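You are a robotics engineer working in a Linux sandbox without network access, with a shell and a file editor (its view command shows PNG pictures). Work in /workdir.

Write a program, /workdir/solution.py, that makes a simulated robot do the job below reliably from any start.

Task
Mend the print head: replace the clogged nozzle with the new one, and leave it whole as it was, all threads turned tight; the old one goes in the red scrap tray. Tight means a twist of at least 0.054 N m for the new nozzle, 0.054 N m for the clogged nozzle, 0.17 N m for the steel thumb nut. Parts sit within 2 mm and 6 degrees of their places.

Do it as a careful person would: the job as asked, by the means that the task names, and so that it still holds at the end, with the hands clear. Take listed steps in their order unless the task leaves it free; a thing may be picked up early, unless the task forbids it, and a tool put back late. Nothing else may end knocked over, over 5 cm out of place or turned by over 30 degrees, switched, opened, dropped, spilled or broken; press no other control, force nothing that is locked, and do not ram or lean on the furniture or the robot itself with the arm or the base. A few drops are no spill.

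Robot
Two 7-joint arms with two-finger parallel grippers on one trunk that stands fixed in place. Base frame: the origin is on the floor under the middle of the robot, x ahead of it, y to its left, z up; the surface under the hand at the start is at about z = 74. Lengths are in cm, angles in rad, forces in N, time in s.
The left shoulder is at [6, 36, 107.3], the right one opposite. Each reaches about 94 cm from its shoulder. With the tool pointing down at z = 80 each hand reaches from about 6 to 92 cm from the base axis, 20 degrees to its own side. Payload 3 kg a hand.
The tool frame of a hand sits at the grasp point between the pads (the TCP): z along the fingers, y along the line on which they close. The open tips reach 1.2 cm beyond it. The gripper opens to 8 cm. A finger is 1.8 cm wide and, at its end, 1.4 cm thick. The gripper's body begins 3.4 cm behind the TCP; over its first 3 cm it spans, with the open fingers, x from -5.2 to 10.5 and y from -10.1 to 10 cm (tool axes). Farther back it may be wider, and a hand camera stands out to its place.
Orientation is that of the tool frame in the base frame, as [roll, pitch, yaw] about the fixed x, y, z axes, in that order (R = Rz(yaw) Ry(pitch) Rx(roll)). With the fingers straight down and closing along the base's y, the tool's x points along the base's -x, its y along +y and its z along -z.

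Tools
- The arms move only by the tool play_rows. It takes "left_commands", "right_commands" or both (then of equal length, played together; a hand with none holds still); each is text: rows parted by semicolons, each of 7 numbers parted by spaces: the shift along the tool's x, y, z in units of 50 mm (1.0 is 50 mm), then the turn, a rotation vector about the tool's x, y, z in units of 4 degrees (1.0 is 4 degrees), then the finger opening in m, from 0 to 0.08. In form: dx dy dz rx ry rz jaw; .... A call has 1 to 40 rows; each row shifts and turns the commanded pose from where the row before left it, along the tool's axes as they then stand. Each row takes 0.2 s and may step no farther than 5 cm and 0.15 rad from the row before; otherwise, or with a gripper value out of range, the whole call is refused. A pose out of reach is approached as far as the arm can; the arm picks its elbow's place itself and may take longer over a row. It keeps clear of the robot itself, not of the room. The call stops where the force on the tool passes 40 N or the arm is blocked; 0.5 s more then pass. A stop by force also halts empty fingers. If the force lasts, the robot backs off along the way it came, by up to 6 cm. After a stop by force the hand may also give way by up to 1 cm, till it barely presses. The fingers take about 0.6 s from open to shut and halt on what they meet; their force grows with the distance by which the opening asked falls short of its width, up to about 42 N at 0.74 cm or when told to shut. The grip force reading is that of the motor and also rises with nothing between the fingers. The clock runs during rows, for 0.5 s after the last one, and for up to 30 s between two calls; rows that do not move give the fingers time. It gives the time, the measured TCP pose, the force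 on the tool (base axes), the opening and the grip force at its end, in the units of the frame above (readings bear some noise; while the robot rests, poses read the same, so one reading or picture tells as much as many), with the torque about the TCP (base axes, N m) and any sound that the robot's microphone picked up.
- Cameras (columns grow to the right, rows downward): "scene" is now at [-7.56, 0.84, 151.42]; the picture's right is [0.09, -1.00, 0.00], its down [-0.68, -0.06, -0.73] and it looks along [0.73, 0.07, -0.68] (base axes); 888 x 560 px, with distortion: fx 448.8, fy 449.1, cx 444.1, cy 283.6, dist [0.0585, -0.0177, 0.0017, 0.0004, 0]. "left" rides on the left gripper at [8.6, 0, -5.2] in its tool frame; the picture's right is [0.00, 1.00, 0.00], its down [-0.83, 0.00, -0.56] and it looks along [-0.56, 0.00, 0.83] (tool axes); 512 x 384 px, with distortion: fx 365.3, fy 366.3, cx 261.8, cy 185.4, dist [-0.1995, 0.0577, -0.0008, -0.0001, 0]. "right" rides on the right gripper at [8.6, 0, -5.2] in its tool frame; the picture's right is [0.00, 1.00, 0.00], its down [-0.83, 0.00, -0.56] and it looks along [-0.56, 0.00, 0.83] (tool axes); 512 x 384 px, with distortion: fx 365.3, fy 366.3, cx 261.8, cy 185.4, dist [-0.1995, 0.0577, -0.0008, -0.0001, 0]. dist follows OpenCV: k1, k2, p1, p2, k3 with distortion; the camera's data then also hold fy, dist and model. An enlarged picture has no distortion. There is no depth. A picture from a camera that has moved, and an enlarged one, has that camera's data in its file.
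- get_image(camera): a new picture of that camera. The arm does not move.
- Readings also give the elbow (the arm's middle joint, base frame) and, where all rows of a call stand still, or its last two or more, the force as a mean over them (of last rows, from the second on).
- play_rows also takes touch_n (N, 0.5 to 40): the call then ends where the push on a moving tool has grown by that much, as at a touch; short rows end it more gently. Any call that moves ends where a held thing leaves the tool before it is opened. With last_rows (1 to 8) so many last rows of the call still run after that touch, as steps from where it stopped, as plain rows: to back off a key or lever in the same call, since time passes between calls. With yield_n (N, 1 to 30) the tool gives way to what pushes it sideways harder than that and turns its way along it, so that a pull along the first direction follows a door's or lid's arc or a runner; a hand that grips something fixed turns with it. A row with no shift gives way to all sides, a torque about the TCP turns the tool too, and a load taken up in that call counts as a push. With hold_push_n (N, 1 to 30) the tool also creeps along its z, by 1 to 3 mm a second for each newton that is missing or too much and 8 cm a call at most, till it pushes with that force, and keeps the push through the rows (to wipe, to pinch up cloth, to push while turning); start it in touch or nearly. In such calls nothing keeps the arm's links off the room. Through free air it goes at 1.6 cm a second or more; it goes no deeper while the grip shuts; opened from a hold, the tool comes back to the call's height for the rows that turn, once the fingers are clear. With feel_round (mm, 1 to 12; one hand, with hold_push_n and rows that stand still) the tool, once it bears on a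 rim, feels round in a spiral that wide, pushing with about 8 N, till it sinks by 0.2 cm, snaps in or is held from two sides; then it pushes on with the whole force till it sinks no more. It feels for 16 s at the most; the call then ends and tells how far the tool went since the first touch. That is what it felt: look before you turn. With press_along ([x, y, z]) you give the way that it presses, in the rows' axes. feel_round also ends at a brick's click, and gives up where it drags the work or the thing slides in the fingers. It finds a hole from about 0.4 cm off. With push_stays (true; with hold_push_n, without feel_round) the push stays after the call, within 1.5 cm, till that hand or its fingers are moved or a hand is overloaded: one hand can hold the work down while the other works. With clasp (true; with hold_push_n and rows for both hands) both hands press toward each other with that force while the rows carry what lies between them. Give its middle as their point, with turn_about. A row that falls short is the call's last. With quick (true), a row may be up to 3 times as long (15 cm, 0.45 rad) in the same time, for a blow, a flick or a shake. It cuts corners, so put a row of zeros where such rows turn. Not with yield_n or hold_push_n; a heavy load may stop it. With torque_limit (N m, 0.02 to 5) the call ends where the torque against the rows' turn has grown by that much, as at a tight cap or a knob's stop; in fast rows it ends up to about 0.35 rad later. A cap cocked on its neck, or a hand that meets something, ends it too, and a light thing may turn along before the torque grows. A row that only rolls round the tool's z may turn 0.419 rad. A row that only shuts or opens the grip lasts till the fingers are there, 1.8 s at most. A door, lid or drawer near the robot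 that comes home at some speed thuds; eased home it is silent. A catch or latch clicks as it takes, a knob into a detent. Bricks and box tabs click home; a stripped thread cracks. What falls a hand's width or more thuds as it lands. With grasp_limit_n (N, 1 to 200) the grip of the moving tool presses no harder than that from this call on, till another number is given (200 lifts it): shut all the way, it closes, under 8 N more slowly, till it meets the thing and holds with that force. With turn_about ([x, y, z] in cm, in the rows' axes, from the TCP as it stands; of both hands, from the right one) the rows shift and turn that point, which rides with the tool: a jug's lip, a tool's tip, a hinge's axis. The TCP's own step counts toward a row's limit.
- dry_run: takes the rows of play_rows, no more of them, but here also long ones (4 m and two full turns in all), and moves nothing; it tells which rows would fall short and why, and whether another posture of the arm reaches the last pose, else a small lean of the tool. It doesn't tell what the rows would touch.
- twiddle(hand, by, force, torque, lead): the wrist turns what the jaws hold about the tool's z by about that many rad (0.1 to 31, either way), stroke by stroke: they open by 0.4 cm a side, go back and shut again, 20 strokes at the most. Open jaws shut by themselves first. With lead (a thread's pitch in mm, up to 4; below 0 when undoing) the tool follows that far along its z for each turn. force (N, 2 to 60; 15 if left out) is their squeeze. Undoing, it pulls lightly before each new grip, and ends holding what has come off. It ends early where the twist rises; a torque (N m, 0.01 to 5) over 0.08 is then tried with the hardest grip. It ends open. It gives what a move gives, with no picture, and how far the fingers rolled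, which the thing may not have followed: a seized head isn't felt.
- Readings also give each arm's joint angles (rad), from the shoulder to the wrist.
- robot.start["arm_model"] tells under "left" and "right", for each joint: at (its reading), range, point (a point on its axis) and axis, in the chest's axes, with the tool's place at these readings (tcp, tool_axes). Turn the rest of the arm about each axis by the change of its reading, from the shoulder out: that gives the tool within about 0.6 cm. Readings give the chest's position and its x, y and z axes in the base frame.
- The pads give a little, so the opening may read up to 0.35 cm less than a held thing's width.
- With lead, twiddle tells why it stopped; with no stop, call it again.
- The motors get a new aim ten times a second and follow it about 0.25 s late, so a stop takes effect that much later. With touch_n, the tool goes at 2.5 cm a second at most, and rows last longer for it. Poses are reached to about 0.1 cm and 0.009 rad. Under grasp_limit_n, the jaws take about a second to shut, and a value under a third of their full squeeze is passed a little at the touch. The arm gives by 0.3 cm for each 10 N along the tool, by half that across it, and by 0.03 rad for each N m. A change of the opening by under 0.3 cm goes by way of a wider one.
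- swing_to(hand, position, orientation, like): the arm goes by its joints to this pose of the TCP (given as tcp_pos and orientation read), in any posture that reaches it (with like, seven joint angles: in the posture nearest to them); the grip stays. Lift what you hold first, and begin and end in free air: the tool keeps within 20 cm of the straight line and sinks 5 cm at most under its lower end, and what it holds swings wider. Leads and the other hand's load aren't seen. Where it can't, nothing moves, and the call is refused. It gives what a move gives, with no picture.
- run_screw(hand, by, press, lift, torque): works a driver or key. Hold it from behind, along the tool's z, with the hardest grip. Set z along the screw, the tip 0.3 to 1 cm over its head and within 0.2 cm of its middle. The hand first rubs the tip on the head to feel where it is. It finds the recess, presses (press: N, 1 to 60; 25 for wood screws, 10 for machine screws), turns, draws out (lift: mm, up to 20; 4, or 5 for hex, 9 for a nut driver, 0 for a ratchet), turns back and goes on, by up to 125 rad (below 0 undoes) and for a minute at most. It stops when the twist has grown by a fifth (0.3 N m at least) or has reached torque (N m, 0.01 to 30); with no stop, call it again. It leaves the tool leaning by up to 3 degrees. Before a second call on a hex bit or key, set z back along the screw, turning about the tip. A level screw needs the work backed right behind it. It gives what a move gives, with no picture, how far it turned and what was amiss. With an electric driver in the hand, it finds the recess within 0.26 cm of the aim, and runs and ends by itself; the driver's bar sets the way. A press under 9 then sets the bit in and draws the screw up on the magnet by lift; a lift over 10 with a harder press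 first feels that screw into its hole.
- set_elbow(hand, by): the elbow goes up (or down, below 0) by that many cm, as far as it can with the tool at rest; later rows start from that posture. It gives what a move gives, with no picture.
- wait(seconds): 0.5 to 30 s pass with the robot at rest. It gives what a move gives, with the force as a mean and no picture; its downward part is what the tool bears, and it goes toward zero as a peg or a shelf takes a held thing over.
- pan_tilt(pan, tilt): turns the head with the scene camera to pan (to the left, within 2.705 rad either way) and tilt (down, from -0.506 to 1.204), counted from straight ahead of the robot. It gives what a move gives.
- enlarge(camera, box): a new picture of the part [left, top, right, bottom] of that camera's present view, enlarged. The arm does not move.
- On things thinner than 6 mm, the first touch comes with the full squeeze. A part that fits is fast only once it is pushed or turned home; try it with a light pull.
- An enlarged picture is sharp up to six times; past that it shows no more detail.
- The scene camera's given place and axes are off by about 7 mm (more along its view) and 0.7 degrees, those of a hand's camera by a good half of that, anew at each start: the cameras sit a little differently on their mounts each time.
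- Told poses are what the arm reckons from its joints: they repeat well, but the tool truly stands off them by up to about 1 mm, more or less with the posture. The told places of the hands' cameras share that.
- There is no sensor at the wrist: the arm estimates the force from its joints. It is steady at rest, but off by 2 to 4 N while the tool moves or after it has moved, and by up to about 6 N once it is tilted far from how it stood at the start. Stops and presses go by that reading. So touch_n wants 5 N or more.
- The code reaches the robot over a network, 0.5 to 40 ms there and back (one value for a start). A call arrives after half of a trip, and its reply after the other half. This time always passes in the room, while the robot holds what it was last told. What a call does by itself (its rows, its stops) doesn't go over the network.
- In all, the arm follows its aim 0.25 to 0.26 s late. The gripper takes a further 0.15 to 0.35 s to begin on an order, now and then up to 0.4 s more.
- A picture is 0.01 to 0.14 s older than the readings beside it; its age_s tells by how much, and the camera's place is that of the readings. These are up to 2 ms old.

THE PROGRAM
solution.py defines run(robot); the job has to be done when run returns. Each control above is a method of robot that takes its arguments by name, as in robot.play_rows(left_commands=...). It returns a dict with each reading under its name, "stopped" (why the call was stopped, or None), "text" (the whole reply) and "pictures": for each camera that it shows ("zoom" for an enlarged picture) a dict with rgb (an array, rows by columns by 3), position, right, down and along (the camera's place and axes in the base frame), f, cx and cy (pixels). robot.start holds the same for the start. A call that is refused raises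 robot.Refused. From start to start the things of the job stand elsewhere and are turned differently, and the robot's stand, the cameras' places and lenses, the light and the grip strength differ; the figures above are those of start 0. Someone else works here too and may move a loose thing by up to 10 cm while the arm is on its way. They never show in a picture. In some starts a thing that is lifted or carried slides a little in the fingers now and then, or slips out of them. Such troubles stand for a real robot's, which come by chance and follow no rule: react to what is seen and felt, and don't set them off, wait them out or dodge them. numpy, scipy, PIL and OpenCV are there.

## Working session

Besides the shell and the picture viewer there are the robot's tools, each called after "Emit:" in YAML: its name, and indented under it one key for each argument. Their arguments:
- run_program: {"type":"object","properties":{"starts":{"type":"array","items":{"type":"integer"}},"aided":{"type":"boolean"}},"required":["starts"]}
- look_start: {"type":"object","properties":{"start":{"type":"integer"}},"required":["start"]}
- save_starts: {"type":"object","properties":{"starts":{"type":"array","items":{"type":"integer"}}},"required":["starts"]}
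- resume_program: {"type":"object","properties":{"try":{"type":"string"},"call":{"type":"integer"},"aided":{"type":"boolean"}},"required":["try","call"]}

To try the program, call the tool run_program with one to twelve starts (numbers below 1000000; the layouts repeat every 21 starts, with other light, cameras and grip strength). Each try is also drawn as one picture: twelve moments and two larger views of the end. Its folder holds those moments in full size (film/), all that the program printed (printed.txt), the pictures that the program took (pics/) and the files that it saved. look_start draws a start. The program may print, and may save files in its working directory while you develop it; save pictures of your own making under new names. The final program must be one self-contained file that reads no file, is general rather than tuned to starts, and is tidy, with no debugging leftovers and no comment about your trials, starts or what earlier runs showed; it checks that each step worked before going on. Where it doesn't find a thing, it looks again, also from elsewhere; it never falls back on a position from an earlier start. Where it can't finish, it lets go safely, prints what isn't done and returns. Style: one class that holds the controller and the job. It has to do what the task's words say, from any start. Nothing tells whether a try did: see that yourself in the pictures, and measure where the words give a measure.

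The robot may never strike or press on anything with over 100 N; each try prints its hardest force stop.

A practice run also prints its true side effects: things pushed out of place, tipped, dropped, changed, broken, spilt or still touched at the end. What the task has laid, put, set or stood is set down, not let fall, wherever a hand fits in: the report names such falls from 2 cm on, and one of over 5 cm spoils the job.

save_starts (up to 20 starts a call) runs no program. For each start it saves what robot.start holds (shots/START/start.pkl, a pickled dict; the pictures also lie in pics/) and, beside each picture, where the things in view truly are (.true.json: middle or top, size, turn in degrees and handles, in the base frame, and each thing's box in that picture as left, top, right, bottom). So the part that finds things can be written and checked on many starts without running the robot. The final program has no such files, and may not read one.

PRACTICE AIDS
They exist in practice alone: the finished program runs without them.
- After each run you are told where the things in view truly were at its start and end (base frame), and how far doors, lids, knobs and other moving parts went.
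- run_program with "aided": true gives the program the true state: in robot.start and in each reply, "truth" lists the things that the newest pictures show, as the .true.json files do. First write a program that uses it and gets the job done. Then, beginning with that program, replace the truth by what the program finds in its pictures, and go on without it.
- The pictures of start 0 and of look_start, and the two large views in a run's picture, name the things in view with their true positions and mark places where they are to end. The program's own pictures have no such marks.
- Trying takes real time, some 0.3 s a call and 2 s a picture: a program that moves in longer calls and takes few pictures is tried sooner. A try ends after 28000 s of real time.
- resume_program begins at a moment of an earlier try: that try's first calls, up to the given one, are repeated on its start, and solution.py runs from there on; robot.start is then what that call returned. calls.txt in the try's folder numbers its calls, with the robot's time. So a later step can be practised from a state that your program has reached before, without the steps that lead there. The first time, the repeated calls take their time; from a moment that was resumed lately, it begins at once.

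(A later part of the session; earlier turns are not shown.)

```bash
cd /workdir; cat src/0_head.py | sed -n 1,380p
```

```text
"""Replaces the clogged nozzle of a print head and puts the head together again.

Lengths are in cm, angles in rad. A pose is a pair (position, rotation matrix).
"""
from contextlib import suppress
from functools import lru_cache, partial
from itertools import product
from types import SimpleNamespace as Record

import cv2
import numpy as np
from numpy.lib.stride_tricks import sliding_window_view
from scipy.ndimage import distance_transform_edt, map_coordinates, median_filter
from scipy.optimize import least_squares
from scipy.spatial.transform import Rotation

DEG = np.pi / 180
UP = np.array([0.0, 0.0, 1.0])
SIDE = {'left': -1, 'right': 1}
BENCH = 74.0                # rough height of the work surface; a touch refines it
YAWS = np.arange(0, 360, 10) * DEG
ATTEMPTS = 12
NUDGES = (0, 0), (0.12, 0), (-0.12, 0), (0, 0.1), (0, -0.1), (0.25, 0), (-0.25, 0), (0.4, 0)
CELL = 0.5                  # grid of the chart of obstacles
LIKELY, SURE = 0.28, 0.45   # scores of a search
ANY, STEEL, BLACK, RED, ORANGE, BRASS, BLUE, PURPLE, SOOT, TAPE = range(10)


# ---------------------------------------------------------------- geometry

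def vec(*values):
    return np.array(values, float)


def turn(rotvec):
    return cv2.Rodrigues(np.asarray(rotvec, float))[0]


def angle_between(a, b):
    return np.linalg.norm(Rotation.from_matrix(a.T @ b).as_rotvec())


def wrap(angle, period=2 * np.pi):
    return (angle + period / 2) % period - period / 2


def heading(direction):
    return np.arctan2(direction[1], direction[0])


def attitude(yaw, pitch=0.0, roll=0.0):
    """Tool axes. At yaw 0 the camera is on the robot's side; a pitch raises it, a roll tips the closing line."""
    return turn(yaw * UP) @ np.diag([-1.0, 1.0, -1.0]) @ turn([roll, 0, 0]) @ turn([0, pitch, 0])


def station_at(position, yaw=0.0, pitch=0.0, roll=0.0):
    """A station is a hand's position and its three angles."""
    return np.r_[position, yaw, pitch, roll]


def pose_of(station):
    return station[:3].copy(), attitude(*station[3:])


def raised(station, height):
    return station + station_at(height * UP)


def drawn_back(station, height):
    """The station raised within the plane between its fingers, so that neither comes to hide what lies there."""
    across = attitude(*station[3:])[:, 1]
    way = UP - across[2] * across
    return station + station_at(height * way / way[2])


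def between(start, goal, step, angle_step=0.13):
    """The stations on a straight way, without its start."""
    change = goal - start
    count = int(max(np.linalg.norm(change[:3]) / step, np.abs(change[3:]).sum() / angle_step)) + 1
    return [start + change * (k + 1) / count for k in range(count)]


def to_world(pose, points):
    return points @ pose[1].T + pose[0]


def to_local(pose, points):
    return (points - pose[0]) @ pose[1]


def compose(pose, inner):
    return to_world(pose, inner[0]), pose[1] @ inner[1]


def relative(pose, other):
    return to_local(pose, other[0]), pose[1].T @ other[1]


def cylinder(r, z0, z1, colour=ANY, x=0, y=0, top=None):
    return x, y, 0, 0, r, r if top is None else top, z0, z1, colour


def block(x0, x1, y0, y1, z0, z1, colour=ANY, r=0):
    return (x0 + x1) / 2, (y0 + y1) / 2, (x1 - x0) / 2 - r, (y1 - y0) / 2 - r, r, r, z0, z1, colour


def shape(solids, holes=(), name='', **facts):
    """Solids are upright prisms with rounded corners; holes are flat ones that only add an edge."""
    return Record(name=name, solids=np.array(solids, float), holes=np.array(holes, float).reshape(-1, 9), **facts)


def distances(solids, points):
    """Signed distance from each point to each of the solids."""
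    x, y, half_x, half_y, r0, r1, z0, z1 = solids.T[:8].astype(np.float32)
    px, py, pz = np.moveaxis(points.astype(np.float32)[..., None], -2, 0)
    qx, qy = np.abs(px - x) - half_x, np.abs(py - y) - half_y
    radius = r0 + (r1 - r0) * np.clip((pz - z0) / (z1 - z0 + 1e-6), 0, 1)
    flat = np.hypot(np.maximum(qx, 0), np.maximum(qy, 0)) + np.minimum(np.maximum(qx, qy), 0) - radius
    tall = np.maximum(z0 - pz, pz - z1)
    return np.hypot(np.maximum(flat, 0), np.maximum(tall, 0)) + np.minimum(np.maximum(flat, tall), 0)


def distance(solids, points):
    return distances(solids, points).min(-1, initial=np.inf)


def rim(solid, step, level):
    """Points and tangents round a solid, at a level from 0 (foot) to 1 (top)."""
    return traced_rim(tuple(solid), step, level)


@lru_cache(maxsize=None)
def traced_rim(solid, step, level):
    x, y, half_x, half_y, r0, r1, z0, z1 = solid[:8]
    points, tangents = [], []
    for k, signs in enumerate(((1, 1), (-1, 1), (-1, -1), (1, -1))):
        corner = vec(x, y) + vec(half_x, half_y) * signs
        arc, side = max(3, int(1.6 * r0 / step)) if r0 else 1, int(2 * (half_x, half_y)[k % 2] / step)
        a = np.r_[k + (np.arange(arc) + 0.5) / arc, np.full(side, k + 1)] * np.pi / 2
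        run = np.r_[np.zeros(arc), (np.arange(side) + 0.5) / max(side, 1) * 2 * (half_x, half_y)[k % 2]]
        along = np.c_[-np.sin(a), np.cos(a)]
        points.append(corner + (r0 + level * (r1 - r0)) * np.c_[np.cos(a), np.sin(a)] + run[:, None] * along)
        tangents.append(along)
    points, tangents = np.vstack(points), np.vstack(tangents)
    return np.c_[points, np.full(len(points), z0 + level * (z1 - z0))], np.c_[tangents, np.zeros(len(points))]


def outline(thing, eye, step):
    """Points and tangents of the edges that a shape may show to an eye, in its own frame."""
    edges = [rim(hole, step / 2, 1) for hole in thing.holes]
    for solid in thing.solids:
        foot, top = rim(solid, step, 0), rim(solid, step, 1)
        edges += [foot, top]
        bearing = wrap(heading((foot[0] - eye).T) - heading(solid[:2] - eye[:2]))
        count = int((solid[7] - solid[6]) / step)
        for k in (bearing.argmin(), bearing.argmax()) if count else ():
            rise = top[0][k] - foot[0][k]
            edges.append((foot[0][k] + np.outer((np.arange(count) + 0.5) / count, rise),
                          np.tile(rise / np.linalg.norm(rise), (count, 1))))
    return [np.vstack(column) for column in zip(*edges)]


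def skin(thing, step):
    """Points spread over the faces of a shape, and the colour that each should have."""
    points, colours = [], []
    for solid in thing.solids:
        count = max(1, int((solid[7] - solid[6]) / step))
        rings = [rim(solid, step, (k + 0.5) / count)[0] for k in range(count)]
        for level in (0, 1):
            edge = rim(solid, step, level)[0]
            rings += [edge.mean(0) + share * (edge - edge.mean(0))[::skip] for share, skip in ((0.8, 1), (0.5, 2))]
        points += rings
        colours += [solid[8]] * sum(map(len, rings))
    points, colours = np.vstack(points), np.array(colours, int)
    keep = distance(thing.holes, points) > 0.05
    return points[keep], colours[keep]


def hidden(bodies, eye, points):
    """Which points lie behind one of the bodies, each a pair (shape, pose), as seen from the eye."""
    covered = np.zeros(len(points), bool)
    if not len(points):
        return covered
    sight = eye - points
    sight = sight / np.linalg.norm(sight, axis=1)[:, None]
    probes = points + sight * np.r_[np.arange(0.06, 0.8, 0.12), np.arange(0.8, 8, 0.3)][:, None, None]
    middles = probes.mean(1)
    spreads = np.linalg.norm(probes - middles[:, None], axis=2).max(1)
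    for thing, pose in bodies:
        near = distances(thing.solids, to_local(pose, middles)) < spreads[:, None]
        if near.any():
            tested = to_local(pose, probes[near.any(1)][:, ~covered])
            covered[~covered] = (distance(thing.solids[near.any(0)], tested) < -0.02).any(0)
    return covered


# ---------------------------------------------------------------- the things

def nozzle(name, colour):
    return shape([cylinder(0.245, 0, 2.18, STEEL), cylinder(0.73, 2.18, 3.09, colour),
                  cylinder(0.36, 3.09, 3.5, colour), cylinder(0.36, 3.5, 4.02, colour, top=0.13)],
                 name=name, colour=colour, size=4.0, seat=vec(0, 0, 4.4), grip=vec(0, 0, 2.63), depth=0.85,
                 width=1.41, opening=2.3, squeeze=20, lead=0.1, turns=4.0, stroke=193 * DEG, teeth=14, wrench=30,
                 band=0.9, entry=2.1, slack=0.9, span=(-50, 75), tilts=(0, 90))


OLD = nozzle('clogged nozzle', SOOT)
NEW = nozzle('new nozzle', BRASS)
NUT = shape([cylinder(0.78, 0, 0.85, STEEL), cylinder(1.165, 0.85, 1.9, STEEL)],
            [cylinder(0.28, 1.9, 1.9), cylinder(0.28, 0, 0)],
            name='thumb nut', colour=STEEL, size=2.6, seat=vec(0, -5, 6.6), grip=vec(0, 0, 1.38), depth=0.55,
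            width=2.3, opening=3.1, squeeze=20, lead=0.08, turns=6.25, stroke=101 * DEG, teeth=16, wrench=40,
            band=1.05, entry=1.0, slack=0.25, span=(-25, 50), tilts=(0, 180, 90, 64))
COVER = shape([cylinder(1.275, 0, 2.3, BLUE)], [cylinder(0.425, 2.3, 2.3), cylinder(1.0, 0, 0)],
              name='heater cover', colour=BLUE, size=3.0, seat=vec(0, 0, 5.5), grip=vec(0, 0, 1.4), depth=0.6,
              width=2.55, opening=3.6, squeeze=15, lead=0, turns=0,
              band=1.8, entry=2.9, slack=0.2, span=(-25, 50), tilts=(0, 180, 90))
DUCT = shape([cylinder(2.09, 0, 2, ORANGE), block(-0.8, 0.8, -5.8, 4.3, 0, 0.4, ORANGE),
              block(1.5, 2.97, -0.86, 0.86, 0, 1.37, ORANGE)],
             [cylinder(0.82, 2, 2), cylinder(0.32, 0.4, 0.4, y=-5), cylinder(0.43, 0.4, 0.4, y=3.5),
              cylinder(1.6, 0, 0)],
             name='cooling duct', colour=ORANGE, size=10.0, seat=vec(0, 0, 6.2), grip=vec(0.45, 0, 1.4), depth=0.6,
             width=5.03, opening=6.5, squeeze=20, lead=0, turns=0,
             band=1.2, entry=2.2, slack=0.2, span=(-40, 80), tilts=(0, 180, 90, -90))
TRAY = shape([block(-4.3, 4.3, -5.3, 5.3, 0, 0.4, RED, r=1)]
             + [block(x - 0.15, x + 0.15, -4.9, 4.9, 0, 2.5, RED) for x in (-4.15, 4.15)]
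             + [block(-3.9, 3.9, y - 0.15, y + 0.15, 0, 2.5, RED) for y in (-5.15, 5.15)],
             name='scrap tray', colour=RED, size=11.0, grip=vec(0, 0, 1.3), tilts=(0,))
FRAME = shape([block(-3.96, 5.36, -6.16, 6.16, 0, 0.6, PURPLE, r=0.2), block(-2.2, 2.2, -5.8, 4.28, 2.5, 2.75, STEEL),
               block(2.28, 4.17, -1.75, 1.75, 0.6, 4), block(-1.67, 1.67, 2.82, 4.18, 2.75, 6.13, BLACK, r=0.15),
               cylinder(0.33, 6.2, 6.95, STEEL, y=3.5), cylinder(0.78, 2.8, 6.2, BLACK, y=-5),
               cylinder(0.24, 6.2, 7.3, STEEL, y=-5), cylinder(1.38, 3, 5.1, RED), cylinder(1.25, 5.3, 5.5, STEEL),
               cylinder(1, 5.5, 6.5, BRASS), block(-1.9, 4.2, 2.18, 2.88, 0.6, 2, PURPLE),
               block(-1.9, 4.2, -2.88, -2.18, 0.6, 2, PURPLE), block(-2.6, -2.05, 0.8, 1.7, 1.2, 2.1, BRASS, r=0.25)],
              [cylinder(0.29, 6.5, 6.5)], name='print head')
THINGS = {thing.name: thing for thing in (OLD, NEW, NUT, COVER, DUCT, TRAY)}


def assembly(parts):
    """The print head with these parts in their seats."""
    def seated(rows, part):
        return rows + np.r_[part.seat[:2], 0, 0, 0, 0, part.seat[2], part.seat[2], 0]
    return shape(np.vstack([FRAME.solids] + [seated(part.solids, part) for part in parts]),
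                 np.vstack([FRAME.holes] + [seated(part.holes, part) for part in parts]),
                 name=FRAME.name, colour=ORANGE if DUCT in parts else PURPLE, size=13.0, grip=vec(0, 0, 7.3), tilts=(0,))


@lru_cache(maxsize=None)
def gripper(opening):
    """The hand in its tool frame."""
    solids = [block(-1.9, 1.9, -10.1, 10.1, -4.4, -3.4), block(-3.1, 3.1, -10.1, 10.1, -11.3, -4.4),
              block(-5.2, -2.8, -2.2, 2.2, -8.2, -4.4), block(7.6, 10.5, -1.5, 1.5, -8.3, -5.1),
              cylinder(4.6, -17, -11.3), cylinder(6, -26, -17)]
    for side in (-1, 1):
        for inner, outer, z0, z1 in ((0, 1.4, -0.6, 1.2), (0.2, 2, -1.4, -0.6), (0.5, 2.7, -3.4, -1.4)):
            solids.append(block(-0.95, 0.95, *sorted(side * (opening / 2 + vec(inner, outer))), z0, z1))
    return shape(solids)


def wire(thing, step):
    """Points along the foot, waist and top of each solid."""
    return np.vstack([rim(solid, max(step, solid[2:5].max() / 8), level)[0]
                      for solid in thing.solids for level in (0, 0.5, 1)])


def orientations(thing, tilts):
    """Rotations that give a thing each of these tilts (degrees) toward every side."""
    def yaws(tilt):
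        return YAWS[:18 if thing is TRAY else None] if thing.size > 5 else YAWS[::2] if tilt % 180 else [0]
    return [turn(yaw * UP) @ turn([0, tilt * DEG, 0]) for tilt in tilts for yaw in yaws(tilt)]


def grip_height(thing, axes):
    """How high the thing's grip point is over its lowest point."""
    return -((wire(thing, 0.3) - thing.grip) @ axes[2]).min()


def placed(thing, point, axes):
    """The pose that has the thing's grip point at this point."""
    return point - axes @ thing.grip, axes


def spun(thing, pose, rotvec):
    """The pose after a turn about the thing's grip point."""
    pivot, spin = to_world(pose, thing.grip), turn(rotvec)
    return pivot + spin @ (pose[0] - pivot), spin @ pose[1]


def grip_yaws(part, pose):
    """The yaws of a hand whose fingers close across the part."""
    if part is DUCT:
        return heading(pose[1][:, 0]) + vec(90, -90) * DEG if abs(pose[1][2, 0]) < 0.7 else vec()
    return YAWS if abs(pose[1][2, 2]) > 0.98 else heading(pose[1][:, 2]) + vec(0, 180) * DEG


def lowest_height(axes, opening):
    """How low over a floor the TCP of a hand with these axes may come."""
    return np.abs(axes[2]) @ vec(0.95, opening / 2 + 1.4, 1.2) + 0.17


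def squared(part, pose, width):
    """A part's pose in the tool frame between shut pads: centred, and no more askew than their opening allows."""
    across = pose[1][:, 0] if part is DUCT else np.cross(pose[1][:, 2], np.cross([0, 1, 0], pose[1][:, 2]))
    skew = np.cross(across, [0, np.sign(across[1]), 0]) / np.linalg.norm(across)
    allowed = max(0, width - part.width - 0.06) / (0.7 * part.band)
    pose = spun(part, pose, skew * max(0, 1 - allowed / (np.linalg.norm(skew) + 1e-9)))
    return pose[0] - to_world(pose, part.grip) * [0, 1, 0], pose[1]


def purchase(part, pose):
    """The length of the part's gripping band that lies well between the pads, from its pose in the tool frame."""
    x, _, z = to_world(pose, part.grip + np.linspace(-0.5, 0.5, 11)[:, None] * part.band * UP).T
    return part.band * np.clip((0.85 - np.maximum(np.abs(x), np.abs(z - 0.3))) / 0.25, 0, 1).mean()


def upright_pitch(axis):
    """The hand's pitch at which a part stands upright, given the part's axis in the tool frame."""
    return np.arctan2(axis[0], -axis[2])


# ---------------------------------------------------------------- pictures

def make_view(picture, tool=np.eye(3), fix=np.zeros(6)):
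    """A pinhole picture; fix is the camera's error of place and turn, in the axes of tool."""
    rgb = np.asarray(picture['rgb'])
    axes = np.array([picture['right'], picture['down'], picture['along']], float).T
    view = Record(rgb=rgb, tone=cv2.GaussianBlur(np.sqrt(rgb.astype(np.float32)), (0, 0), 1), tool=tool,
                  told=(vec(*picture['position']), axes), f=picture['f'], centre=vec(picture['cx'], picture['cy']),
                  blockers=[])
    return corrected(view, fix)


def corrected(view, fix):
    view.pose = view.told[0] + view.tool @ fix[:3], turn(view.tool @ fix[3:]) @ view.told[1]
    return view


def behind(view, bodies):
    """The same view, with these bodies also in the way."""
    return Record(**dict(vars(view), blockers=view.blockers + bodies))


def project(view, points):
    local = to_local(view.pose, points)
    return view.centre + view.f * local[..., :2] / np.maximum(local[..., 2:], 0.5)


def on_plane(view, pixels, z):
    """Where the rays of these pixels meet the level z."""
    flat = (np.asarray(pixels, float) - view.centre) / view.f
    rays = np.concatenate([flat, np.ones_like(flat[..., :1])], -1) @ view.pose[1].T
    return view.pose[0] + rays * (z - view.pose[0][2]) / np.minimum(rays[..., 2:], -0.02)


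def nearest_on_ray(view, through, point):
    """The place on the line of sight through one point that is nearest to another."""
    ray = through - view.pose[0]
    return through + ray * ((point - through) @ ray) / (ray @ ray)


def pixels_per_cm(view, point):
    return view.f / max(to_local(view.pose, point)[2], 3)


def palette(view):
    """One mask for each colour, after a white balance on the grey bench."""
    if not hasattr(view, 'masks'):
        rgb = cv2.GaussianBlur(view.rgb.astype(np.float32), (0, 0), 1)
        some = rgb[::4, ::4].reshape(-1, 3)
        grey = some[(some.min(1) > 0.72 * some.max(1)) & (some.max(1) > 70) & (some.max(1) < 250)]
        white = np.median(grey, 0) if len(grey) > 200 else np.full(3, 150)
        hue, sat, val = cv2.split(cv2.cvtColor(rgb / np.float32(white), cv2.COLOR_RGB2HSV))
        view.hsv = hue, sat, val
        yellow = (hue > 28) & (hue < 58) & (sat > 0.4)
        tape_hue = np.clip(np.percentile(np.r_[hue[yellow], 0], 75), 45.5, 49)
        view.masks = np.array([val >= 0, (sat < 0.3) & (val > 0.35), val < 0.55,
                               ((hue > 345) | (hue < 8)) & (sat > 0.4), (hue > 12) & (hue < 31) & (sat > 0.4),
                               yellow, (hue > 195) & (hue < 240) & (sat > 0.5),
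                               (hue > 255) & (hue < 325) & (sat > 0.17),
                               (hue > 8) & (hue < 45) & (sat > 0.22) & (val < 0.5), yellow & (hue > tape_hue - 2)])
```

```bash
cd /workdir; cat src/0_head.py | sed -n 381,720p
```

```text
    return view.masks


def in_view(view, thing, pose, points):
    """Which of a thing's own points neither it nor another body hides."""
    return ~hidden([(thing, pose)] + view.blockers, view.pose[0], to_world(pose, points))


def visible_edges(view, thing, pose, step):
    points, tangents = outline(thing, to_local(pose, view.pose[0]), step)
    keep = in_view(view, thing, pose, points)
    return points[keep], tangents[keep]


def edge_normals(view, pose, points, tangents):
    pixels = project(view, to_world(pose, points))
    along = project(view, to_world(pose, points + 0.01 * tangents)) - pixels
    along /= np.linalg.norm(along, axis=1)[:, None] + 1e-9
    return pixels, along[:, ::-1] * [-1, 1]


def fresh_colour(view, thing):
    """The pixels of the thing's colour that neither a known body nor the tape on the bench accounts for."""
    return palette(view)[thing.colour] & ~palette(view)[TAPE] & ~silhouettes(view, view.blockers, 0.2, [thing.colour])


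def matches(view, thing, poses, radius):
    """Slides each of the poses over the picture by up to radius; yields its best (score, pose).

    A good place has the thing's edges, its colours inside them, and not its main colour just outside.
    """
    centre = to_world(poses[0], thing.grip)
    scale = pixels_per_cm(view, centre)
    shrink = min(1.0, 50 / thing.size / scale)
    reach = int(radius * scale * shrink) + 1
    half = reach + int(thing.size * scale * shrink) + 4
    origin = project(view, centre) * shrink - half
    warp = np.array([[shrink, 0, -origin[0]], [0, shrink, -origin[1]]])
    shifts = np.arange(-reach, reach + 1)

    def window(image):
        soft = cv2.GaussianBlur(image.astype(np.float32), (0, 0), 0.5 / shrink)
        return cv2.warpAffine(soft, warp, (2 * half + 1,) * 2)

    def patches(image, pixels):
        u, v = np.clip(np.round(pixels * shrink - origin).astype(int), reach, 2 * half - reach).T
        return sliding_window_view(image, (len(shifts),) * 2)[v - reach, u - reach]

    tone, inside = window(view.tone), cv2.erode(window(np.ones(view.rgb.shape[:2])), np.ones((3, 3))) > 0.99
    gx, gy = (cv2.Sobel(tone, -1, *order) / 4 for order in ((1, 0), (0, 1)))
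    field = ((gx + 1j * gy) ** 2).sum(-1) * inside
    field = np.complex64(field / (np.abs(field) + 0.15))
    faces, colours = skin(thing, thing.size / 10)
    masks = {colour: window(palette(view)[colour]) for colour in set(colours) - {ANY}}
    fresh, own = window(fresh_colour(view, thing)), colours == thing.colour
    compass = np.c_[np.cos(YAWS[::2]), np.sin(YAWS[::2])]
    for pose in poses:
        points, tangents = visible_edges(view, thing, pose, thing.size / 20)
        shown = in_view(view, thing, pose, faces) & (colours != ANY)
        if len(points) < 12 or (shown & own).sum() < 3:
            yield 0.0, pose
            continue
        pixels, normals = edge_normals(view, pose, points, tangents)
        edges = (patches(field, pixels) * np.complex64((normals @ [1, -1j]) ** 2)[:, None, None]).real
        sectors = np.array_split(heading(normals.T * np.sign(normals[:, 1])).argsort(), 3)
        score = np.maximum(edges.mean(0) + np.min([edges[sector].mean(0) for sector in sectors], 0), 0) / 2
        pixels = project(view, to_world(pose, faces))
        if thing.colour != STEEL:
            ring = pixels[own][(pixels[own] @ compass.T).argmax(0)] + (0.08 * thing.size * scale + 1) * compass
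            score = ((score + 0.3) / 1.3 * (1 - patches(fresh, ring).mean(0)) ** 2
                     * np.minimum(1, 3 * patches(fresh, pixels[shown & own]).mean(0)))
        score *= sum(patches(mask, pixels[shown & (colours == colour)]).sum(0)
                     for colour, mask in masks.items()) / shown.sum() * min(1, 4 * shown.mean())
        row, column = np.unravel_index(score.argmax(), score.shape)
        centre = to_world(pose, thing.grip)
        moved = on_plane(view, project(view, centre) + shifts[[column, row]] / shrink, centre[2])
        yield float(score[row, column]), placed(thing, moved, pose[1])


def best_of(results):
    return max(results, key=lambda result: result[0])


def search(view, thing, poses, radius):
    return best_of(matches(view, thing, poses, radius))


def match_edges(view, thing, pose, reach):
    """Pairs the shape's visible edge points with the picture's edges within reach of them."""
    points, tangents = visible_edges(view, thing, pose, min(thing.size / 30, 0.2))
    pixels, normals = edge_normals(view, pose, points, tangents)
    scale = pixels_per_cm(view, pose[0])
    span = max(3, int(reach * scale))
    steps = np.arange(-span - 1, span + 2)
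    lines = pixels[:, None] + normals[:, None] * steps[:, None]
    inside = ((lines > 1) & (lines < vec(*view.rgb.shape[1::-1]) - 2)).all((1, 2))
    points, pixels, normals, lines = points[inside], pixels[inside], normals[inside], lines[inside]
    if len(points) < 12:
        return None
    profile = sum(cv2.remap(view.tone, np.float32(lines + aside * normals[:, None, ::-1] * [1, -1]), None,
                            cv2.INTER_LINEAR) for aside in (-2, 0, 2)) / 3
    slope, steps = np.linalg.norm(profile[:, 2:] - profile[:, :-2], axis=-1), steps[1:-1]
    peak = np.pad((slope[:, 1:-1] >= slope[:, 2:]) & (slope[:, 1:-1] >= slope[:, :-2]), ((0, 0), (1, 1)))
    merit = peak * np.minimum(slope, 2.5) * np.exp(-(steps / span) ** 2)
    k = np.clip(merit.argmax(1), 1, len(steps) - 2)
    before, at, after = (slope[np.arange(len(k)), k + offset] for offset in (-1, 0, 1))
    offset = steps[k] + np.clip(0.5 * (before - after) / np.minimum(before - 2 * at + after, -1e-6), -0.5, 0.5)
    strength = at * (merit.max(1) > 0)
    return Record(view=view, points=points, pixels=pixels + normals * offset[:, None], normals=normals, scale=scale,
                  weight=np.clip(strength - 0.15, 0, 1), strong=strength > 0.3)


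def misfit(pairs, pose):
    """How far each edge point is from its edge in the picture, in cm."""
    return ((project(pairs.view, to_world(pose, pairs.points)) - pairs.pixels) * pairs.normals).sum(1) / pairs.scale


def softened(gaps):
    """Errors with less weight on the large ones, which mostly come from wrong pairs."""
    return np.sign(gaps) * np.sqrt(np.log1p(gaps ** 2))


def fit(views, thing, pose, freedom, axes=np.eye(3), reaches=(0.25, 0.12, 0.06, 0.06)):
    """Pulls a pose onto the pictures' edges; gives (share of the edges that agree, pose).

    freedom is the likely error along and about the given axes; 0 holds that direction fixed.
    """
    freedom = np.array(freedom, float)
    free = freedom > 0

    def moved(values):
        change = np.zeros(6)
        change[free] = values * freedom[free]
        position, turned = spun(thing, pose, axes @ change[3:])
        return position + axes @ change[:3], turned

    values = np.zeros(free.sum())
    for reach in reaches:
        found = [pairs for pairs in (match_edges(view, thing, moved(values), reach) for view in views) if pairs]
        if not found:
            return 0.0, pose

        def errors(trial):
            gaps = np.concatenate([pairs.weight * misfit(pairs, moved(trial)) for pairs in found]) / (reach / 4)
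            return np.r_[softened(gaps) * reach / 0.2, trial]
        values = least_squares(errors, values, max_nfev=12).x
    agree = np.concatenate([pairs.strong & (np.abs(misfit(pairs, moved(values))) < 0.04 + 1 / pairs.scale)
                            for pairs in found])
    return agree.mean(), moved(values)


def adjust(views, thing, poses, rough, height_error):
    """Finds a hand camera's error and the pose of an upright thing together, from its pose in each view.

    The thing's breadth is left a little free, since rounded edges make it look narrower than its shape.
    """
    def place(values, breadth=1.0):
        return rough[0] + values[6:9], turn(values[9] * UP) @ rough[1] * [breadth, breadth, 1]

    values, likely = np.zeros(11), vec(0.5, 0.5, 0.5, 0.005, 0.005, 0.005, 9, 9, height_error, 1, 0.02) / 8
    for reach in (0.1, 0.12, 0.06, 0.06):
        found = [pairs for pairs in map(partial(match_edges, reach=reach), views, [thing] * len(views), poses) if pairs]

        def errors(trial):
            for view in views:
                corrected(view, trial[:6])
            gaps = np.concatenate([pairs.weight * misfit(pairs, place(trial, 1 + trial[10])) for pairs in found])
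            return np.r_[softened(gaps / 0.02), trial / likely]
        values = least_squares(errors, values, x_scale='jac').x
        errors(values)
        poses = [place(values)] * len(views)
    return values[:6], place(values)


def crossing(views, points):
    """Where the lines of sight through these points come nearest to each other, and by how far they miss."""
    rays = [point - view.pose[0] for view, point in zip(views, points)]
    across = [np.eye(3) - np.outer(ray, ray) / (ray @ ray) for ray in rays]
    middle = np.linalg.solve(sum(across), sum(map(np.dot, across, points)))
    return middle, np.linalg.norm(across[0] @ (middle - points[0]))


def sunk(part, pose, floor):
    """By how much more than a picture's error the pose puts the part under the floor."""
    return max(0, floor - 0.3 - to_world(pose, wire(part, 0.5))[:, 2].min())


def judged(views, part, pose, floor):
    """Fits a part's pose, and takes a tilt near one of its resting tilts to be that; gives (confidence, pose)."""
    share, pose = fit(views, part, pose, (0.3, 0.3, 0.3, 0.1, 0.1, 0.1 * (part is DUCT)))
    gap = min(vec(*part.tilts) * DEG - np.arccos(np.clip(pose[1][2, 2], -1, 1)), key=abs)
    if abs(gap) < 8 * DEG:
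        pose = spun(part, pose, gap * turn(heading(pose[1][:, 2]) * UP)[:, 1])
        share, pose = fit(views, part, pose, (0.1, 0.1, 0.1, 0, 0, 0.02), reaches=(0.1, 0.06))
    score = np.mean([search(view, part, [pose], 0.1)[0] for view in views])
    return share * min(1, score / 0.35) - 0.05 * (abs(gap) > 8 * DEG) - 0.5 * sunk(part, pose, floor), pose


def locate(views, part, centre, floor):
    """Finds a part near a point in views from two sides, however it is turned; gives (confidence, pose)."""
    if part is DUCT:
        spins = [spin @ turn(lean * DEG * np.cross(spin[2], [0, 1, 0]))
                 for spin in orientations(part, part.tilts) for lean in (0, -20, 20)]
    else:
        spins = orientations(part, part.tilts + (30, 60, 120, 150))
    for radius in (1.5 if part is NUT else 3, 0.8):
        trials, poses = [], [placed(part, centre, spin) for spin in spins]
        for spin, *hits in zip(spins, *(matches(view, part, poses, radius) for view in views)):
            point, miss = crossing(views, [to_world(pose, part.grip) for _, pose in hits])
            doubt = 0.2 * (miss + sunk(part, placed(part, point, spin), floor))
            trials.append((np.mean([score for score, _ in hits]) - doubt, point, spin))
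        trials.sort(key=lambda trial: -trial[0])
        centre = trials[0][1]
    best = best_of(judged(views, part, placed(part, point, spin), floor) for _, point, spin in trials[:8])
    for angle in (20, 10, 10):
        if 0.25 < best[0] < 0.75:
            axes = best[1][1].T[:3 if part is DUCT else 2]
            best = best_of([best] + [judged(views, part, spun(part, best[1], angle * DEG * axis), floor)
                                     for axis in np.vstack([axes, -axes])])
    return best


def roughness(view):
    soft = cv2.GaussianBlur(view.tone, (0, 0), 1)
    return np.sqrt(sum((cv2.Sobel(soft, -1, *order) / 4) ** 2 for order in ((1, 0), (0, 1))).sum(-1))


def plain_bench(view):
    palette(view)
    _, sat, val = view.hsv
    plain = (sat < 0.16) & (val > 0.5) & (roughness(view) < 0.45)
    return cv2.morphologyEx(plain.astype(np.uint8), cv2.MORPH_OPEN, np.ones((3, 3)))


def silhouettes(view, bodies, margin, colours=range(TAPE)):
    """The pixels that the bodies' solids of these colours cover."""
    mask = np.zeros(view.rgb.shape[:2], np.uint8)
    for thing, pose in bodies:
        thickness = max(1, int(2 * margin * pixels_per_cm(view, pose[0])))
        for solid in thing.solids[np.isin(thing.solids[:, 8], colours)]:
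            corners = to_world(pose, np.vstack([rim(solid, 1, level)[0] for level in (0, 1)]))
            if to_local(view.pose, corners)[:, 2].min() > 1:
                hull = cv2.convexHull(np.int32(project(view, corners)))
                cv2.polylines(cv2.fillConvexPoly(mask, hull, 1), [hull], True, 1, thickness)
    return mask > 0


def sample(view, mask, points, outside):
    pixels = np.float32(project(view, points)).reshape(-1, points.shape[-2], 2)
    return cv2.remap(mask, pixels, None, cv2.INTER_NEAREST, borderValue=outside).reshape(points.shape[:-1]) > 0


def skyline(view, known, place):
    """The pixels of bare bench round a place, and a function for the greatest height that the outlines allow.

    Dark things are taken to rise straight from their foot, and sheets of paper to lean back.
    """
    eye, plain = view.pose[0], plain_bench(view)
    tape = cv2.dilate(np.uint8(palette(view)[BRASS]), np.ones((9, 9)))
    _, labels, stats, _ = cv2.connectedComponentsWithStats(plain | tape | silhouettes(view, known, 0.9), None, 4)
    large = stats[:, 4] > 150 * pixels_per_cm(view, place) ** 2
    clear = np.uint8(large[labels] & (labels > 0))
    clear = cv2.morphologyEx(cv2.dilate(clear, np.ones((5, 5))), cv2.MORPH_CLOSE, np.ones((7, 7)))
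    bearings, ranges = np.arange(-70, 70, 0.25) * DEG, np.arange(35, 140, 0.4)
    ground = np.r_[eye[:2], place[2]] + ranges[:, None] * np.c_[np.cos(bearings), np.sin(bearings), 0 * bearings][:, None]
    free = sample(view, clear, ground, 0)
    pale = sample(view, np.uint8((view.hsv[1] < 0.2) & (view.hsv[2] > 0.8)), ground, 0)

    def last(marks):
        return np.maximum.accumulate(np.where(marks, ranges, 0), 1)

    def bound(marks):
        beyond = np.minimum.accumulate(np.where(marks, ranges, 1e4)[:, ::-1], 1)[:, ::-1]
        return (eye[2] - place[2]) * (1 - ranges / beyond)

    front = last(free)
    pale &= ranges - front > 0.5
    walls = median_filter(bound(free | pale) * (last(pale) <= front), (7, 1))
    heights = np.minimum(bound(free), np.maximum(walls, 2.2 * (ranges - front)))
    heights *= (front > 0) & ~sample(view, clear, ground, 1)

    def height_at(points):
        x, y, _ = np.moveaxis(points - eye, -1, 0)
        index = [np.interp(values, axis, np.arange(len(axis)))
                 for values, axis in ((np.arctan2(y, x), bearings), (np.hypot(x, y), ranges))]
        return map_coordinates(heights, index, order=0)

    return plain & clear, height_at


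def seeds(view, thing, z):
    """Pixels at which the thing may be: patches of its colour, or for bare steel, grey patches that aren't plain.

    Patches of the right size come first, and among them those nearest to the middle of the picture.
    """
    mask = np.uint8(fresh_colour(view, thing))
    if thing.colour == STEEL:
        mask &= (roughness(view) > 0.45) & ~silhouettes(view, view.blockers, 0.2, [ANY, BLACK])
        mask &= cv2.erode(np.uint8((view.hsv[1] < 0.35) & (view.hsv[2] > 0.3) & ~view.masks[PURPLE]), np.ones((5, 5)))
        mask = cv2.morphologyEx(mask, cv2.MORPH_CLOSE, np.ones((5, 5)))
    count, labels, stats, centres = cv2.connectedComponentsWithStats(mask)
    whole, pieces = [], []
    for k in range(1, count):
        size = thing.size * pixels_per_cm(view, on_plane(view, centres[k], z))
        if not 0.01 < stats[k, 4] / size ** 2 < 6:
            continue
        if stats[k, 2:4].max() < 1.4 * size:
            (whole if stats[k, 4] > 0.04 * size ** 2 else pieces).append(centres[k])
            continue
        pixels = np.argwhere(labels == k)[:, ::-1]
        cells = (pixels // (0.6 * size)) @ [1, 1000]
        pieces += [pixels[cells == cell].mean(0) for cell in np.unique(cells) if (cells == cell).sum() > size ** 2 / 50]
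    middle = vec(*mask.shape[::-1]) / 2
    return [pixel for group in (whole, pieces) for pixel in sorted(group, key=lambda at: np.linalg.norm(at - middle))]


def knurl(view, part, pose):
    """The light and dark of the teeth on the side of a part that faces the camera, by their bearing."""
    solid = part.solids[1]
    bearings = np.round(heading(view.pose[0] - pose[0]) / (10 * DEG)) * 10 * DEG + np.arange(-50, 51) * DEG
    ring = solid[4] * np.c_[np.cos(bearings), np.sin(bearings), 0 * bearings]
    points = pose[0] + ring + (solid[6] + np.linspace(0.2, 0.8, 12)[:, None, None] * (solid[7] - solid[6])) * UP
    shade = cv2.remap(view.tone, np.float32(project(view, points)), None, cv2.INTER_LINEAR).mean((0, 2))
    return (shade * np.hanning(len(shade))) @ np.exp(1j * part.teeth * bearings) / len(shade)
```

```bash
cd /workdir; cat src/2_see.py
```

```text
    # ------------------------------------------------------------ seeing

    def look(self, camera, point=None, half=0.0):
        """An enlarged picture that reaches half cm to each side of the point; without a point, the whole view."""
        lens = self.lenses[camera]
        size = vec(*lens.rgb.shape[1::-1])
        centre, extent = size / 2, size / 2
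        if point is not None:
            if camera in SIDE:
                lens.tool, lens.told = self.tool(camera)[1], compose(self.tool(camera), self.mounts[camera])
            corrected(lens, self.fixes[camera])
            extent = size / 2 * np.clip(half * pixels_per_cm(lens, point) / (size[0] / 2), 1 / 6, 1)
            centre = np.clip(project(lens, point), extent, size - extent)
        box = np.r_[np.maximum(centre - extent, 0), np.minimum(centre + extent, size)]
        picture = list(self.robot.enlarge(camera=camera, box=box.round(1).tolist())['pictures'].values())[0]
        view = make_view(picture, self.tool(camera)[1] if camera in SIDE else np.eye(3), self.fixes[camera])
        if camera in SIDE:
            view.blockers = [(gripper(round(self.width(camera), 1)), self.tool(camera))]
        return view

    def in_sight(self, target, stations, without=None):
        """From which of the stations the hand's camera sees the point past the known things."""
        eyes = np.array([to_world(pose_of(station), self.mounts[self.hand][0]) for station in stations])
        return ~hidden(self.bodies(without), eyes, np.tile(target, (len(eyes), 1)))

    def in_frame(self, target, stations):
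        """From which of the stations the point lies well within the hand camera's picture, above the fingers."""
        x, y, z = np.array([to_local(compose(pose_of(station), self.mounts[self.hand]), target) for station in stations]).T
        return (np.abs(x) < 0.45 * z) & (y > -0.35 * z) & (y < 0.15 * z)

    def face(self, target, bearings, away, pitch=0, roll=0):
        """Turns the hand's camera on a point, from one of the bearings (degrees); gives the one taken or None."""
        outward = heading(target - self.shoulder(self.hand))
        place, axes = self.mounts[self.hand]
        options = []
        for (rank, bearing), farther, back, lean in product(enumerate(bearings), (0, 3, 6, 10), (0, 3, 6, 10, 15), (0, 20)):
            angles = outward + bearing * DEG * SIDE[self.hand], pitch * DEG, roll * DEG
            angles += lean * DEG * vec(0, -np.cos(bearing * DEG), np.sin(bearing * DEG * SIDE[self.hand]))
            position = (target - attitude(*angles) @ (place + (away + farther) * axes[:, 2])
                        - back * turn(outward * UP)[:, 0])
            options.append((0.1 * (rank + farther + back + lean / 2), self.hand, station_at(position, *angles), bearing))
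        stations = [option[2] for option in options]
        faults = 2.0 * ~self.in_sight(target, stations) + 30 * ~self.in_frame(target, stations)
        plan = self.choose([(cost + fault, *rest) for (cost, *rest), fault in zip(options, faults)],
                           self.obstacles(self.width(), load=True))
        return plan.extra if plan and plan.cost < 6 and plan.gap > 0.5 and self.travel(plan.station) else None

    def engage(self, hand):
        if hand not in self.calibrated:
            self.calibrate(hand)
        self.take_over(hand)

    def turn_to(self, point):
        """Puts the other hand to work if the point is out of this one's reach."""
        spare = {hand: self.spare_reach(hand, station_at(point)) for hand in SIDE}
        if not self.held and spare[self.hand] < min(-2, max(spare.values()) - 3):
            self.engage(max(spare, key=spare.get))

    def scan(self, view, thing, upright_only=False):
        """Where the thing may be in this view: (score, pose), the best first."""
        view, found = behind(view, self.bodies(thing)), []
        ways = [(grip_height(thing, spin), spin) for spin in orientations(thing, thing.tilts[:1 if upright_only else None])]
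        for pixel in seeds(view, thing, self.head[0][2] + thing.grip[2]):
            for level in self.levels(thing, view, pixel):
                spot = on_plane(view, pixel, level + 1.2)
                reach = min(np.linalg.norm((spot - self.shoulder(hand))[:2]) for hand in SIDE)
                if len(found) < 45 and reach < 98 and self.charted_gap(spot[None])[0] > -3 - thing.size / 2:
                    poses = [placed(thing, on_plane(view, pixel, level + height), spin) for height, spin in ways]
                    found.append(search(view, thing, poses, 0.35 * thing.size))
        return sorted(found, key=lambda item: -item[0])

    def spot(self, camera, view, thing, upright_only=False):
        """Takes a closer picture of each likely place in the view; gives the poses that hold up, the best first."""
        tried, found = [], []
        for score, pose in self.scan(view, thing, upright_only):
            centre = to_world(pose, thing.grip)
            if score < LIKELY / 3 or len(tried) == 5 or found and best_of(found)[0] > SURE:
                break
            if all(np.linalg.norm(centre - other) > thing.size / 2 for other in tried + self.ruled_out):
                tried.append(centre)
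                found += self.scan(self.look(camera, centre, 2 + 1.3 * thing.size), thing, upright_only)[:1]
        return [pose for score, pose in sorted(found, key=lambda item: -item[0]) if score > LIKELY]

    def find_head(self):
        for hand in SIDE:
            self.hand = hand
            self.rest()
        self.hand = None
        head, (pan, tilt) = assembly(self.mounted), self.now['head pan, tilt']
        for swing in (0, 0.5, -0.5):
            if swing:
                self.now = self.robot.pan_tilt(pan=pan + swing, tilt=tilt)
                self.lenses['scene'] = make_view(self.robot.get_image(camera='scene')['pictures']['scene'])
            lens = self.lenses['scene']
            found = [pose for score, pose in self.scan(self.look('scene', on_plane(lens, lens.centre, BENCH), 70), head)
                     if score > 0.15]
            for pose in sorted(found, key=lambda pose: np.linalg.norm(pose[0][:2])):
                view = self.look('scene', pose[0], 48)
                score, pose = search(view, head, [spun(head, pose, a * DEG * UP) for a in range(-15, 16, 5)], 2)
                if score > 0.22:
                    self.head = fit([view], head, pose, (1, 1, 0, 0, 0, 0.2), reaches=(0.6, 0.3, 0.15))[1]
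                    return view
        raise RuntimeError('the print head was not found')

    def survey(self):
        """Finds the head and the loose things, chooses the main hand and calibrates it."""
        view = self.find_head()
        self.draw_chart(view)
        for thing in (TRAY, NEW):
            for pose in self.spot('scene', view, thing, upright_only=True)[:1]:
                self.lies[thing.name] = pose
        self.draw_chart(view)
        self.main = max(SIDE, key=lambda hand: min(self.spare_reach(hand, station_at(self.seat(part, 3)[0]))
                                                   for part in (NEW, NUT)))
        rough = self.head[0]
        self.calibrate(self.main)
        self.touch_head()
        shift = self.head[0] - rough
        self.fixes['scene'][:3] = shift
        self.lies = {name: (position + shift, axes) for name, (position, axes) in self.lies.items()}
        self.draw_chart(corrected(view, self.fixes['scene']))
        self.set_jaw(4.0)
        if TRAY.name not in self.lies:
            self.find(TRAY)
        if NEW.name not in self.lies or not self.examine(NEW, self.lies.pop(NEW.name)):
            self.find(NEW)
        self.draw_chart(view)

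    def calibrate(self, hand):
        """Sees the head from many sides, and finds both its pose and the hand camera's error from that."""
        self.take_over(hand)
        self.set_jaw(4.0)
        head, views, poses = assembly(self.mounted), [], []
        for bearing, away, pitch, roll in ((0, 24, 0, 0), (-80, 15, -10, 0), (-40, 23, -15, 0), (20, 23, -15, -15),
                                           (50, 14, 0, 10), (100, 23, 0, 15), (160, 15, 15, -10), (185, 23, 30, 0)):
            target = to_world(self.head, vec(0, -1, 5))
            if self.face(target + 4 * UP, [bearing], away - 4, pitch, roll) is None:
                continue
            view = self.look(hand, target, 9 if views else 14)
            score, pose = search(view, head, [spun(head, self.head, a * DEG * UP) for a in (0, -6, 6)], 3 if views else 6)
            share, pose = fit([view], head, pose, (1, 1, 1, 0.02, 0.02, 0.1), reaches=(0.6, 0.4, 0.2, 0.1))
            if score > 0.15 and share > 0.35:
                if not views and not self.calibrated:
                    self.head = np.r_[pose[0][:2], self.head[0][2]], turn(heading(pose[1][:, 0]) * UP)
                views.append(view)
                poses.append(pose)
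        if len(views) < 4:
            raise RuntimeError('the print head could not be measured')
        self.fixes[hand], pose = adjust(views, head, poses, self.head, 0.02 if self.calibrated else 0.3)
        if not self.calibrated:
            self.head = pose
        self.calibrated.add(hand)

    def touch_head(self):
        """Touches the top of the nut to learn the height of the head better than pictures tell it."""
        top = self.seat(NUT, NUT.solids[:, 7].max())[0]
        station = station_at(top + 1.2 * UP, self.stroke_middle(NUT))
        station[:3] -= turn(heading(top - self.shoulder(self.hand)) * UP)[:, 0] * 0.4
        self.set_jaw(0.3)
        self.travel(raised(station, 2))
        rise = self.lower(station, 5, 1.5)
        self.glide(raised(station, rise + 2))
        if abs(rise) > 1:
            raise RuntimeError('the thumb nut was not where it was seen')
        self.head = self.head[0] + rise * UP, self.head[1]
        self.fixes[self.hand][2] -= rise

    def check_head(self, view):
        """Corrects the head's place for the arm's present posture."""
        if self.held:
            view = behind(view, [(self.held.part, self.load_pose())])
        share, pose = fit([view], assembly(self.mounted), self.head, (0.05, 0.05, 0, 0, 0, 0.001), reaches=(0.2, 0.1, 0.06))
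        if share > 0.3:
            self.head = pose

    def check_load(self, view):
        """Measures how the part sits between the fingers; tells whether it was seen there."""
        part, tool = self.held.part, self.tool()
        pose, excess = compose(tool, squared(part, self.held.pose, self.width())), max(0, self.width() - part.width)
        freedom = 0.1, 0.06, 0.15, 0.015 + 0.5 * excess, 0.06, 0.02 * (part is DUCT)
        best = fit([view], part, pose, freedom, tool[1], (0.15, 0.1, 0.06))
        if best[0] < 0.8:
            eye = to_local(pose, view.pose[0])
            tilts = (0, -8, 8, -16, 16) if np.hypot(*eye[:2]) > 0.45 * abs(eye[2]) else (0,)
            guesses = [(0.14 * down + 0.004 * np.hypot(skew, tilt),
                        spun(part, (pose[0] - down * UP, pose[1]), tool[1] @ vec(skew, tilt, 0) * DEG))
                       for skew, tilt, down in product((0, -8, 8) if excess > 0.1 else (0,), tilts, (0, 0.5, 1.0))]
            hits = matches(view, part, [guess for _, guess in guesses], 0.5)
            ranked = sorted(zip(hits, guesses), key=lambda pair: pair[1][0] - pair[0][0])
            for (_, hit), (doubt, guess) in ranked[:8]:
                centre = nearest_on_ray(view, to_world(hit, part.grip), to_world(guess, part.grip))
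                share, other = fit([view], part, placed(part, centre, guess[1]), freedom, tool[1], (0.12, 0.08, 0.06))
                best = best_of([best, (share - doubt - 0.02, other)])
        if best[0] > 0.55:
            self.held.pose = relative(tool, best[1])
        return best[0] > 0.55

    def seen_seated(self, part, rise=0.0):
        """Looks whether the part sits level in its seat, at about this rise."""
        pose = self.seat(part, rise)
        view = self.look(self.hand, to_world(pose, part.grip), 3 + 0.4 * part.size)
        share, seen = fit([behind(view, self.bodies(part))], part, pose, (0.02, 0.02, 0.2, 0.02, 0.02, 0))
        return share > 0.55 and abs(seen[0][2] - pose[0][2]) < 0.25 and seen[1][2, 2] > np.cos(5 * DEG)

    def close_look(self, thing, radius, share_wanted):
        """Looks at a loose thing where it is thought to be and corrects its pose; tells whether it is there."""
        pose = self.lies[thing.name]
        view = behind(self.look(self.hand, to_world(pose, thing.grip), radius + 1.5 + 0.6 * thing.size), self.bodies(thing))
        is_round = thing.size < 5 and abs(pose[1][2, 2]) > 0.95
        poses = [spun(thing, pose, a * DEG * UP) for a in ((0,) if is_round else (0, -7, 7, -14, 14))]
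        share, pose = best_of(fit([view], thing, start, (0.3, 0.3, 0, 0, 0, 0 if is_round else 0.1))
                              for start in (pose, search(view, thing, poses, radius)[1]))
        if share > share_wanted and search(view, thing, [pose], 0.1)[0] > LIKELY / 2:
            self.lies[thing.name] = pose
            return True
        self.mislay(thing)
        return False

    def mislay(self, thing):
        self.missing[thing.name] = to_world(self.lies.pop(thing.name), thing.grip)

    def outlooks(self, last):
        """Yields (camera, view): over the last place, from the head, and then from all round the print head."""
        self.turn_to(last)
        for bearings in ((0, 40, -40), (150, 110, 180)):
            if self.face(last, bearings, 24, 10) is not None:
                yield self.hand, self.look(self.hand)
        self.rest()
        yield 'scene', self.look('scene', self.head[0], 48)
        for x, y in ((-12, -24), (8, -24), (8, -8), (-12, -8), (-12, 8), (8, 8), (8, 24), (-12, 24)):
            if self.face(to_world(self.head, vec(x, y, 0)), (120, 150, 90, 180), 27, 25) is not None:
                yield self.hand, self.look(self.hand)

    def find(self, thing):
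        """Looks for a thing that is not where it was, and learns how it rests."""
        last = self.missing.pop(thing.name, self.head[0])
        last = np.r_[last[:2], self.head[0][2] + 2]
        self.ruled_out = []
        if not self.held:
            self.set_jaw(4.0)
        if thing is not TRAY and np.linalg.norm((last - self.seat(thing)[0])[:2]) < 3:
            if self.examine(thing, self.seat(thing, thing.turns * thing.lead)):
                return
        for camera, view in self.outlooks(last):
            for pose in self.spot(camera, view, thing):
                if thing is TRAY:
                    self.lies[thing.name] = pose
                if thing is TRAY or self.examine(thing, pose):
                    return
                self.ruled_out.append(to_world(pose, thing.grip))
        raise RuntimeError('the %s was not found' % thing.name)

    def examine(self, part, pose):
        """Sees a part from two sides to tell just where and which way up it is; tells whether it is there at all."""
        self.turn_to(to_world(pose, part.grip))
        for bearings in ((20, 60, -20, 100, -60, 140, 180), (160, 120, -40, 80, 0, 40, -80)):
            centre, views = to_world(pose, part.grip), []
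            for _ in range(2):
                bearing = self.face(centre, bearings, 15 + 0.4 * part.size)
                if bearing is None:
                    return False
                views.append(behind(self.look(self.hand, centre, 4 + 0.5 * part.size), self.bodies()))
                bearings = sorted(bearings, key=lambda other: abs(abs(other - bearing) - 100))[:3]
            confidence, pose = locate(views, part, centre, self.head[0][2])
            if not 0.35 < confidence < 0.6:
                break
        if confidence > 0.5:
            self.lies[part.name] = pose
        return confidence > 0.5
```

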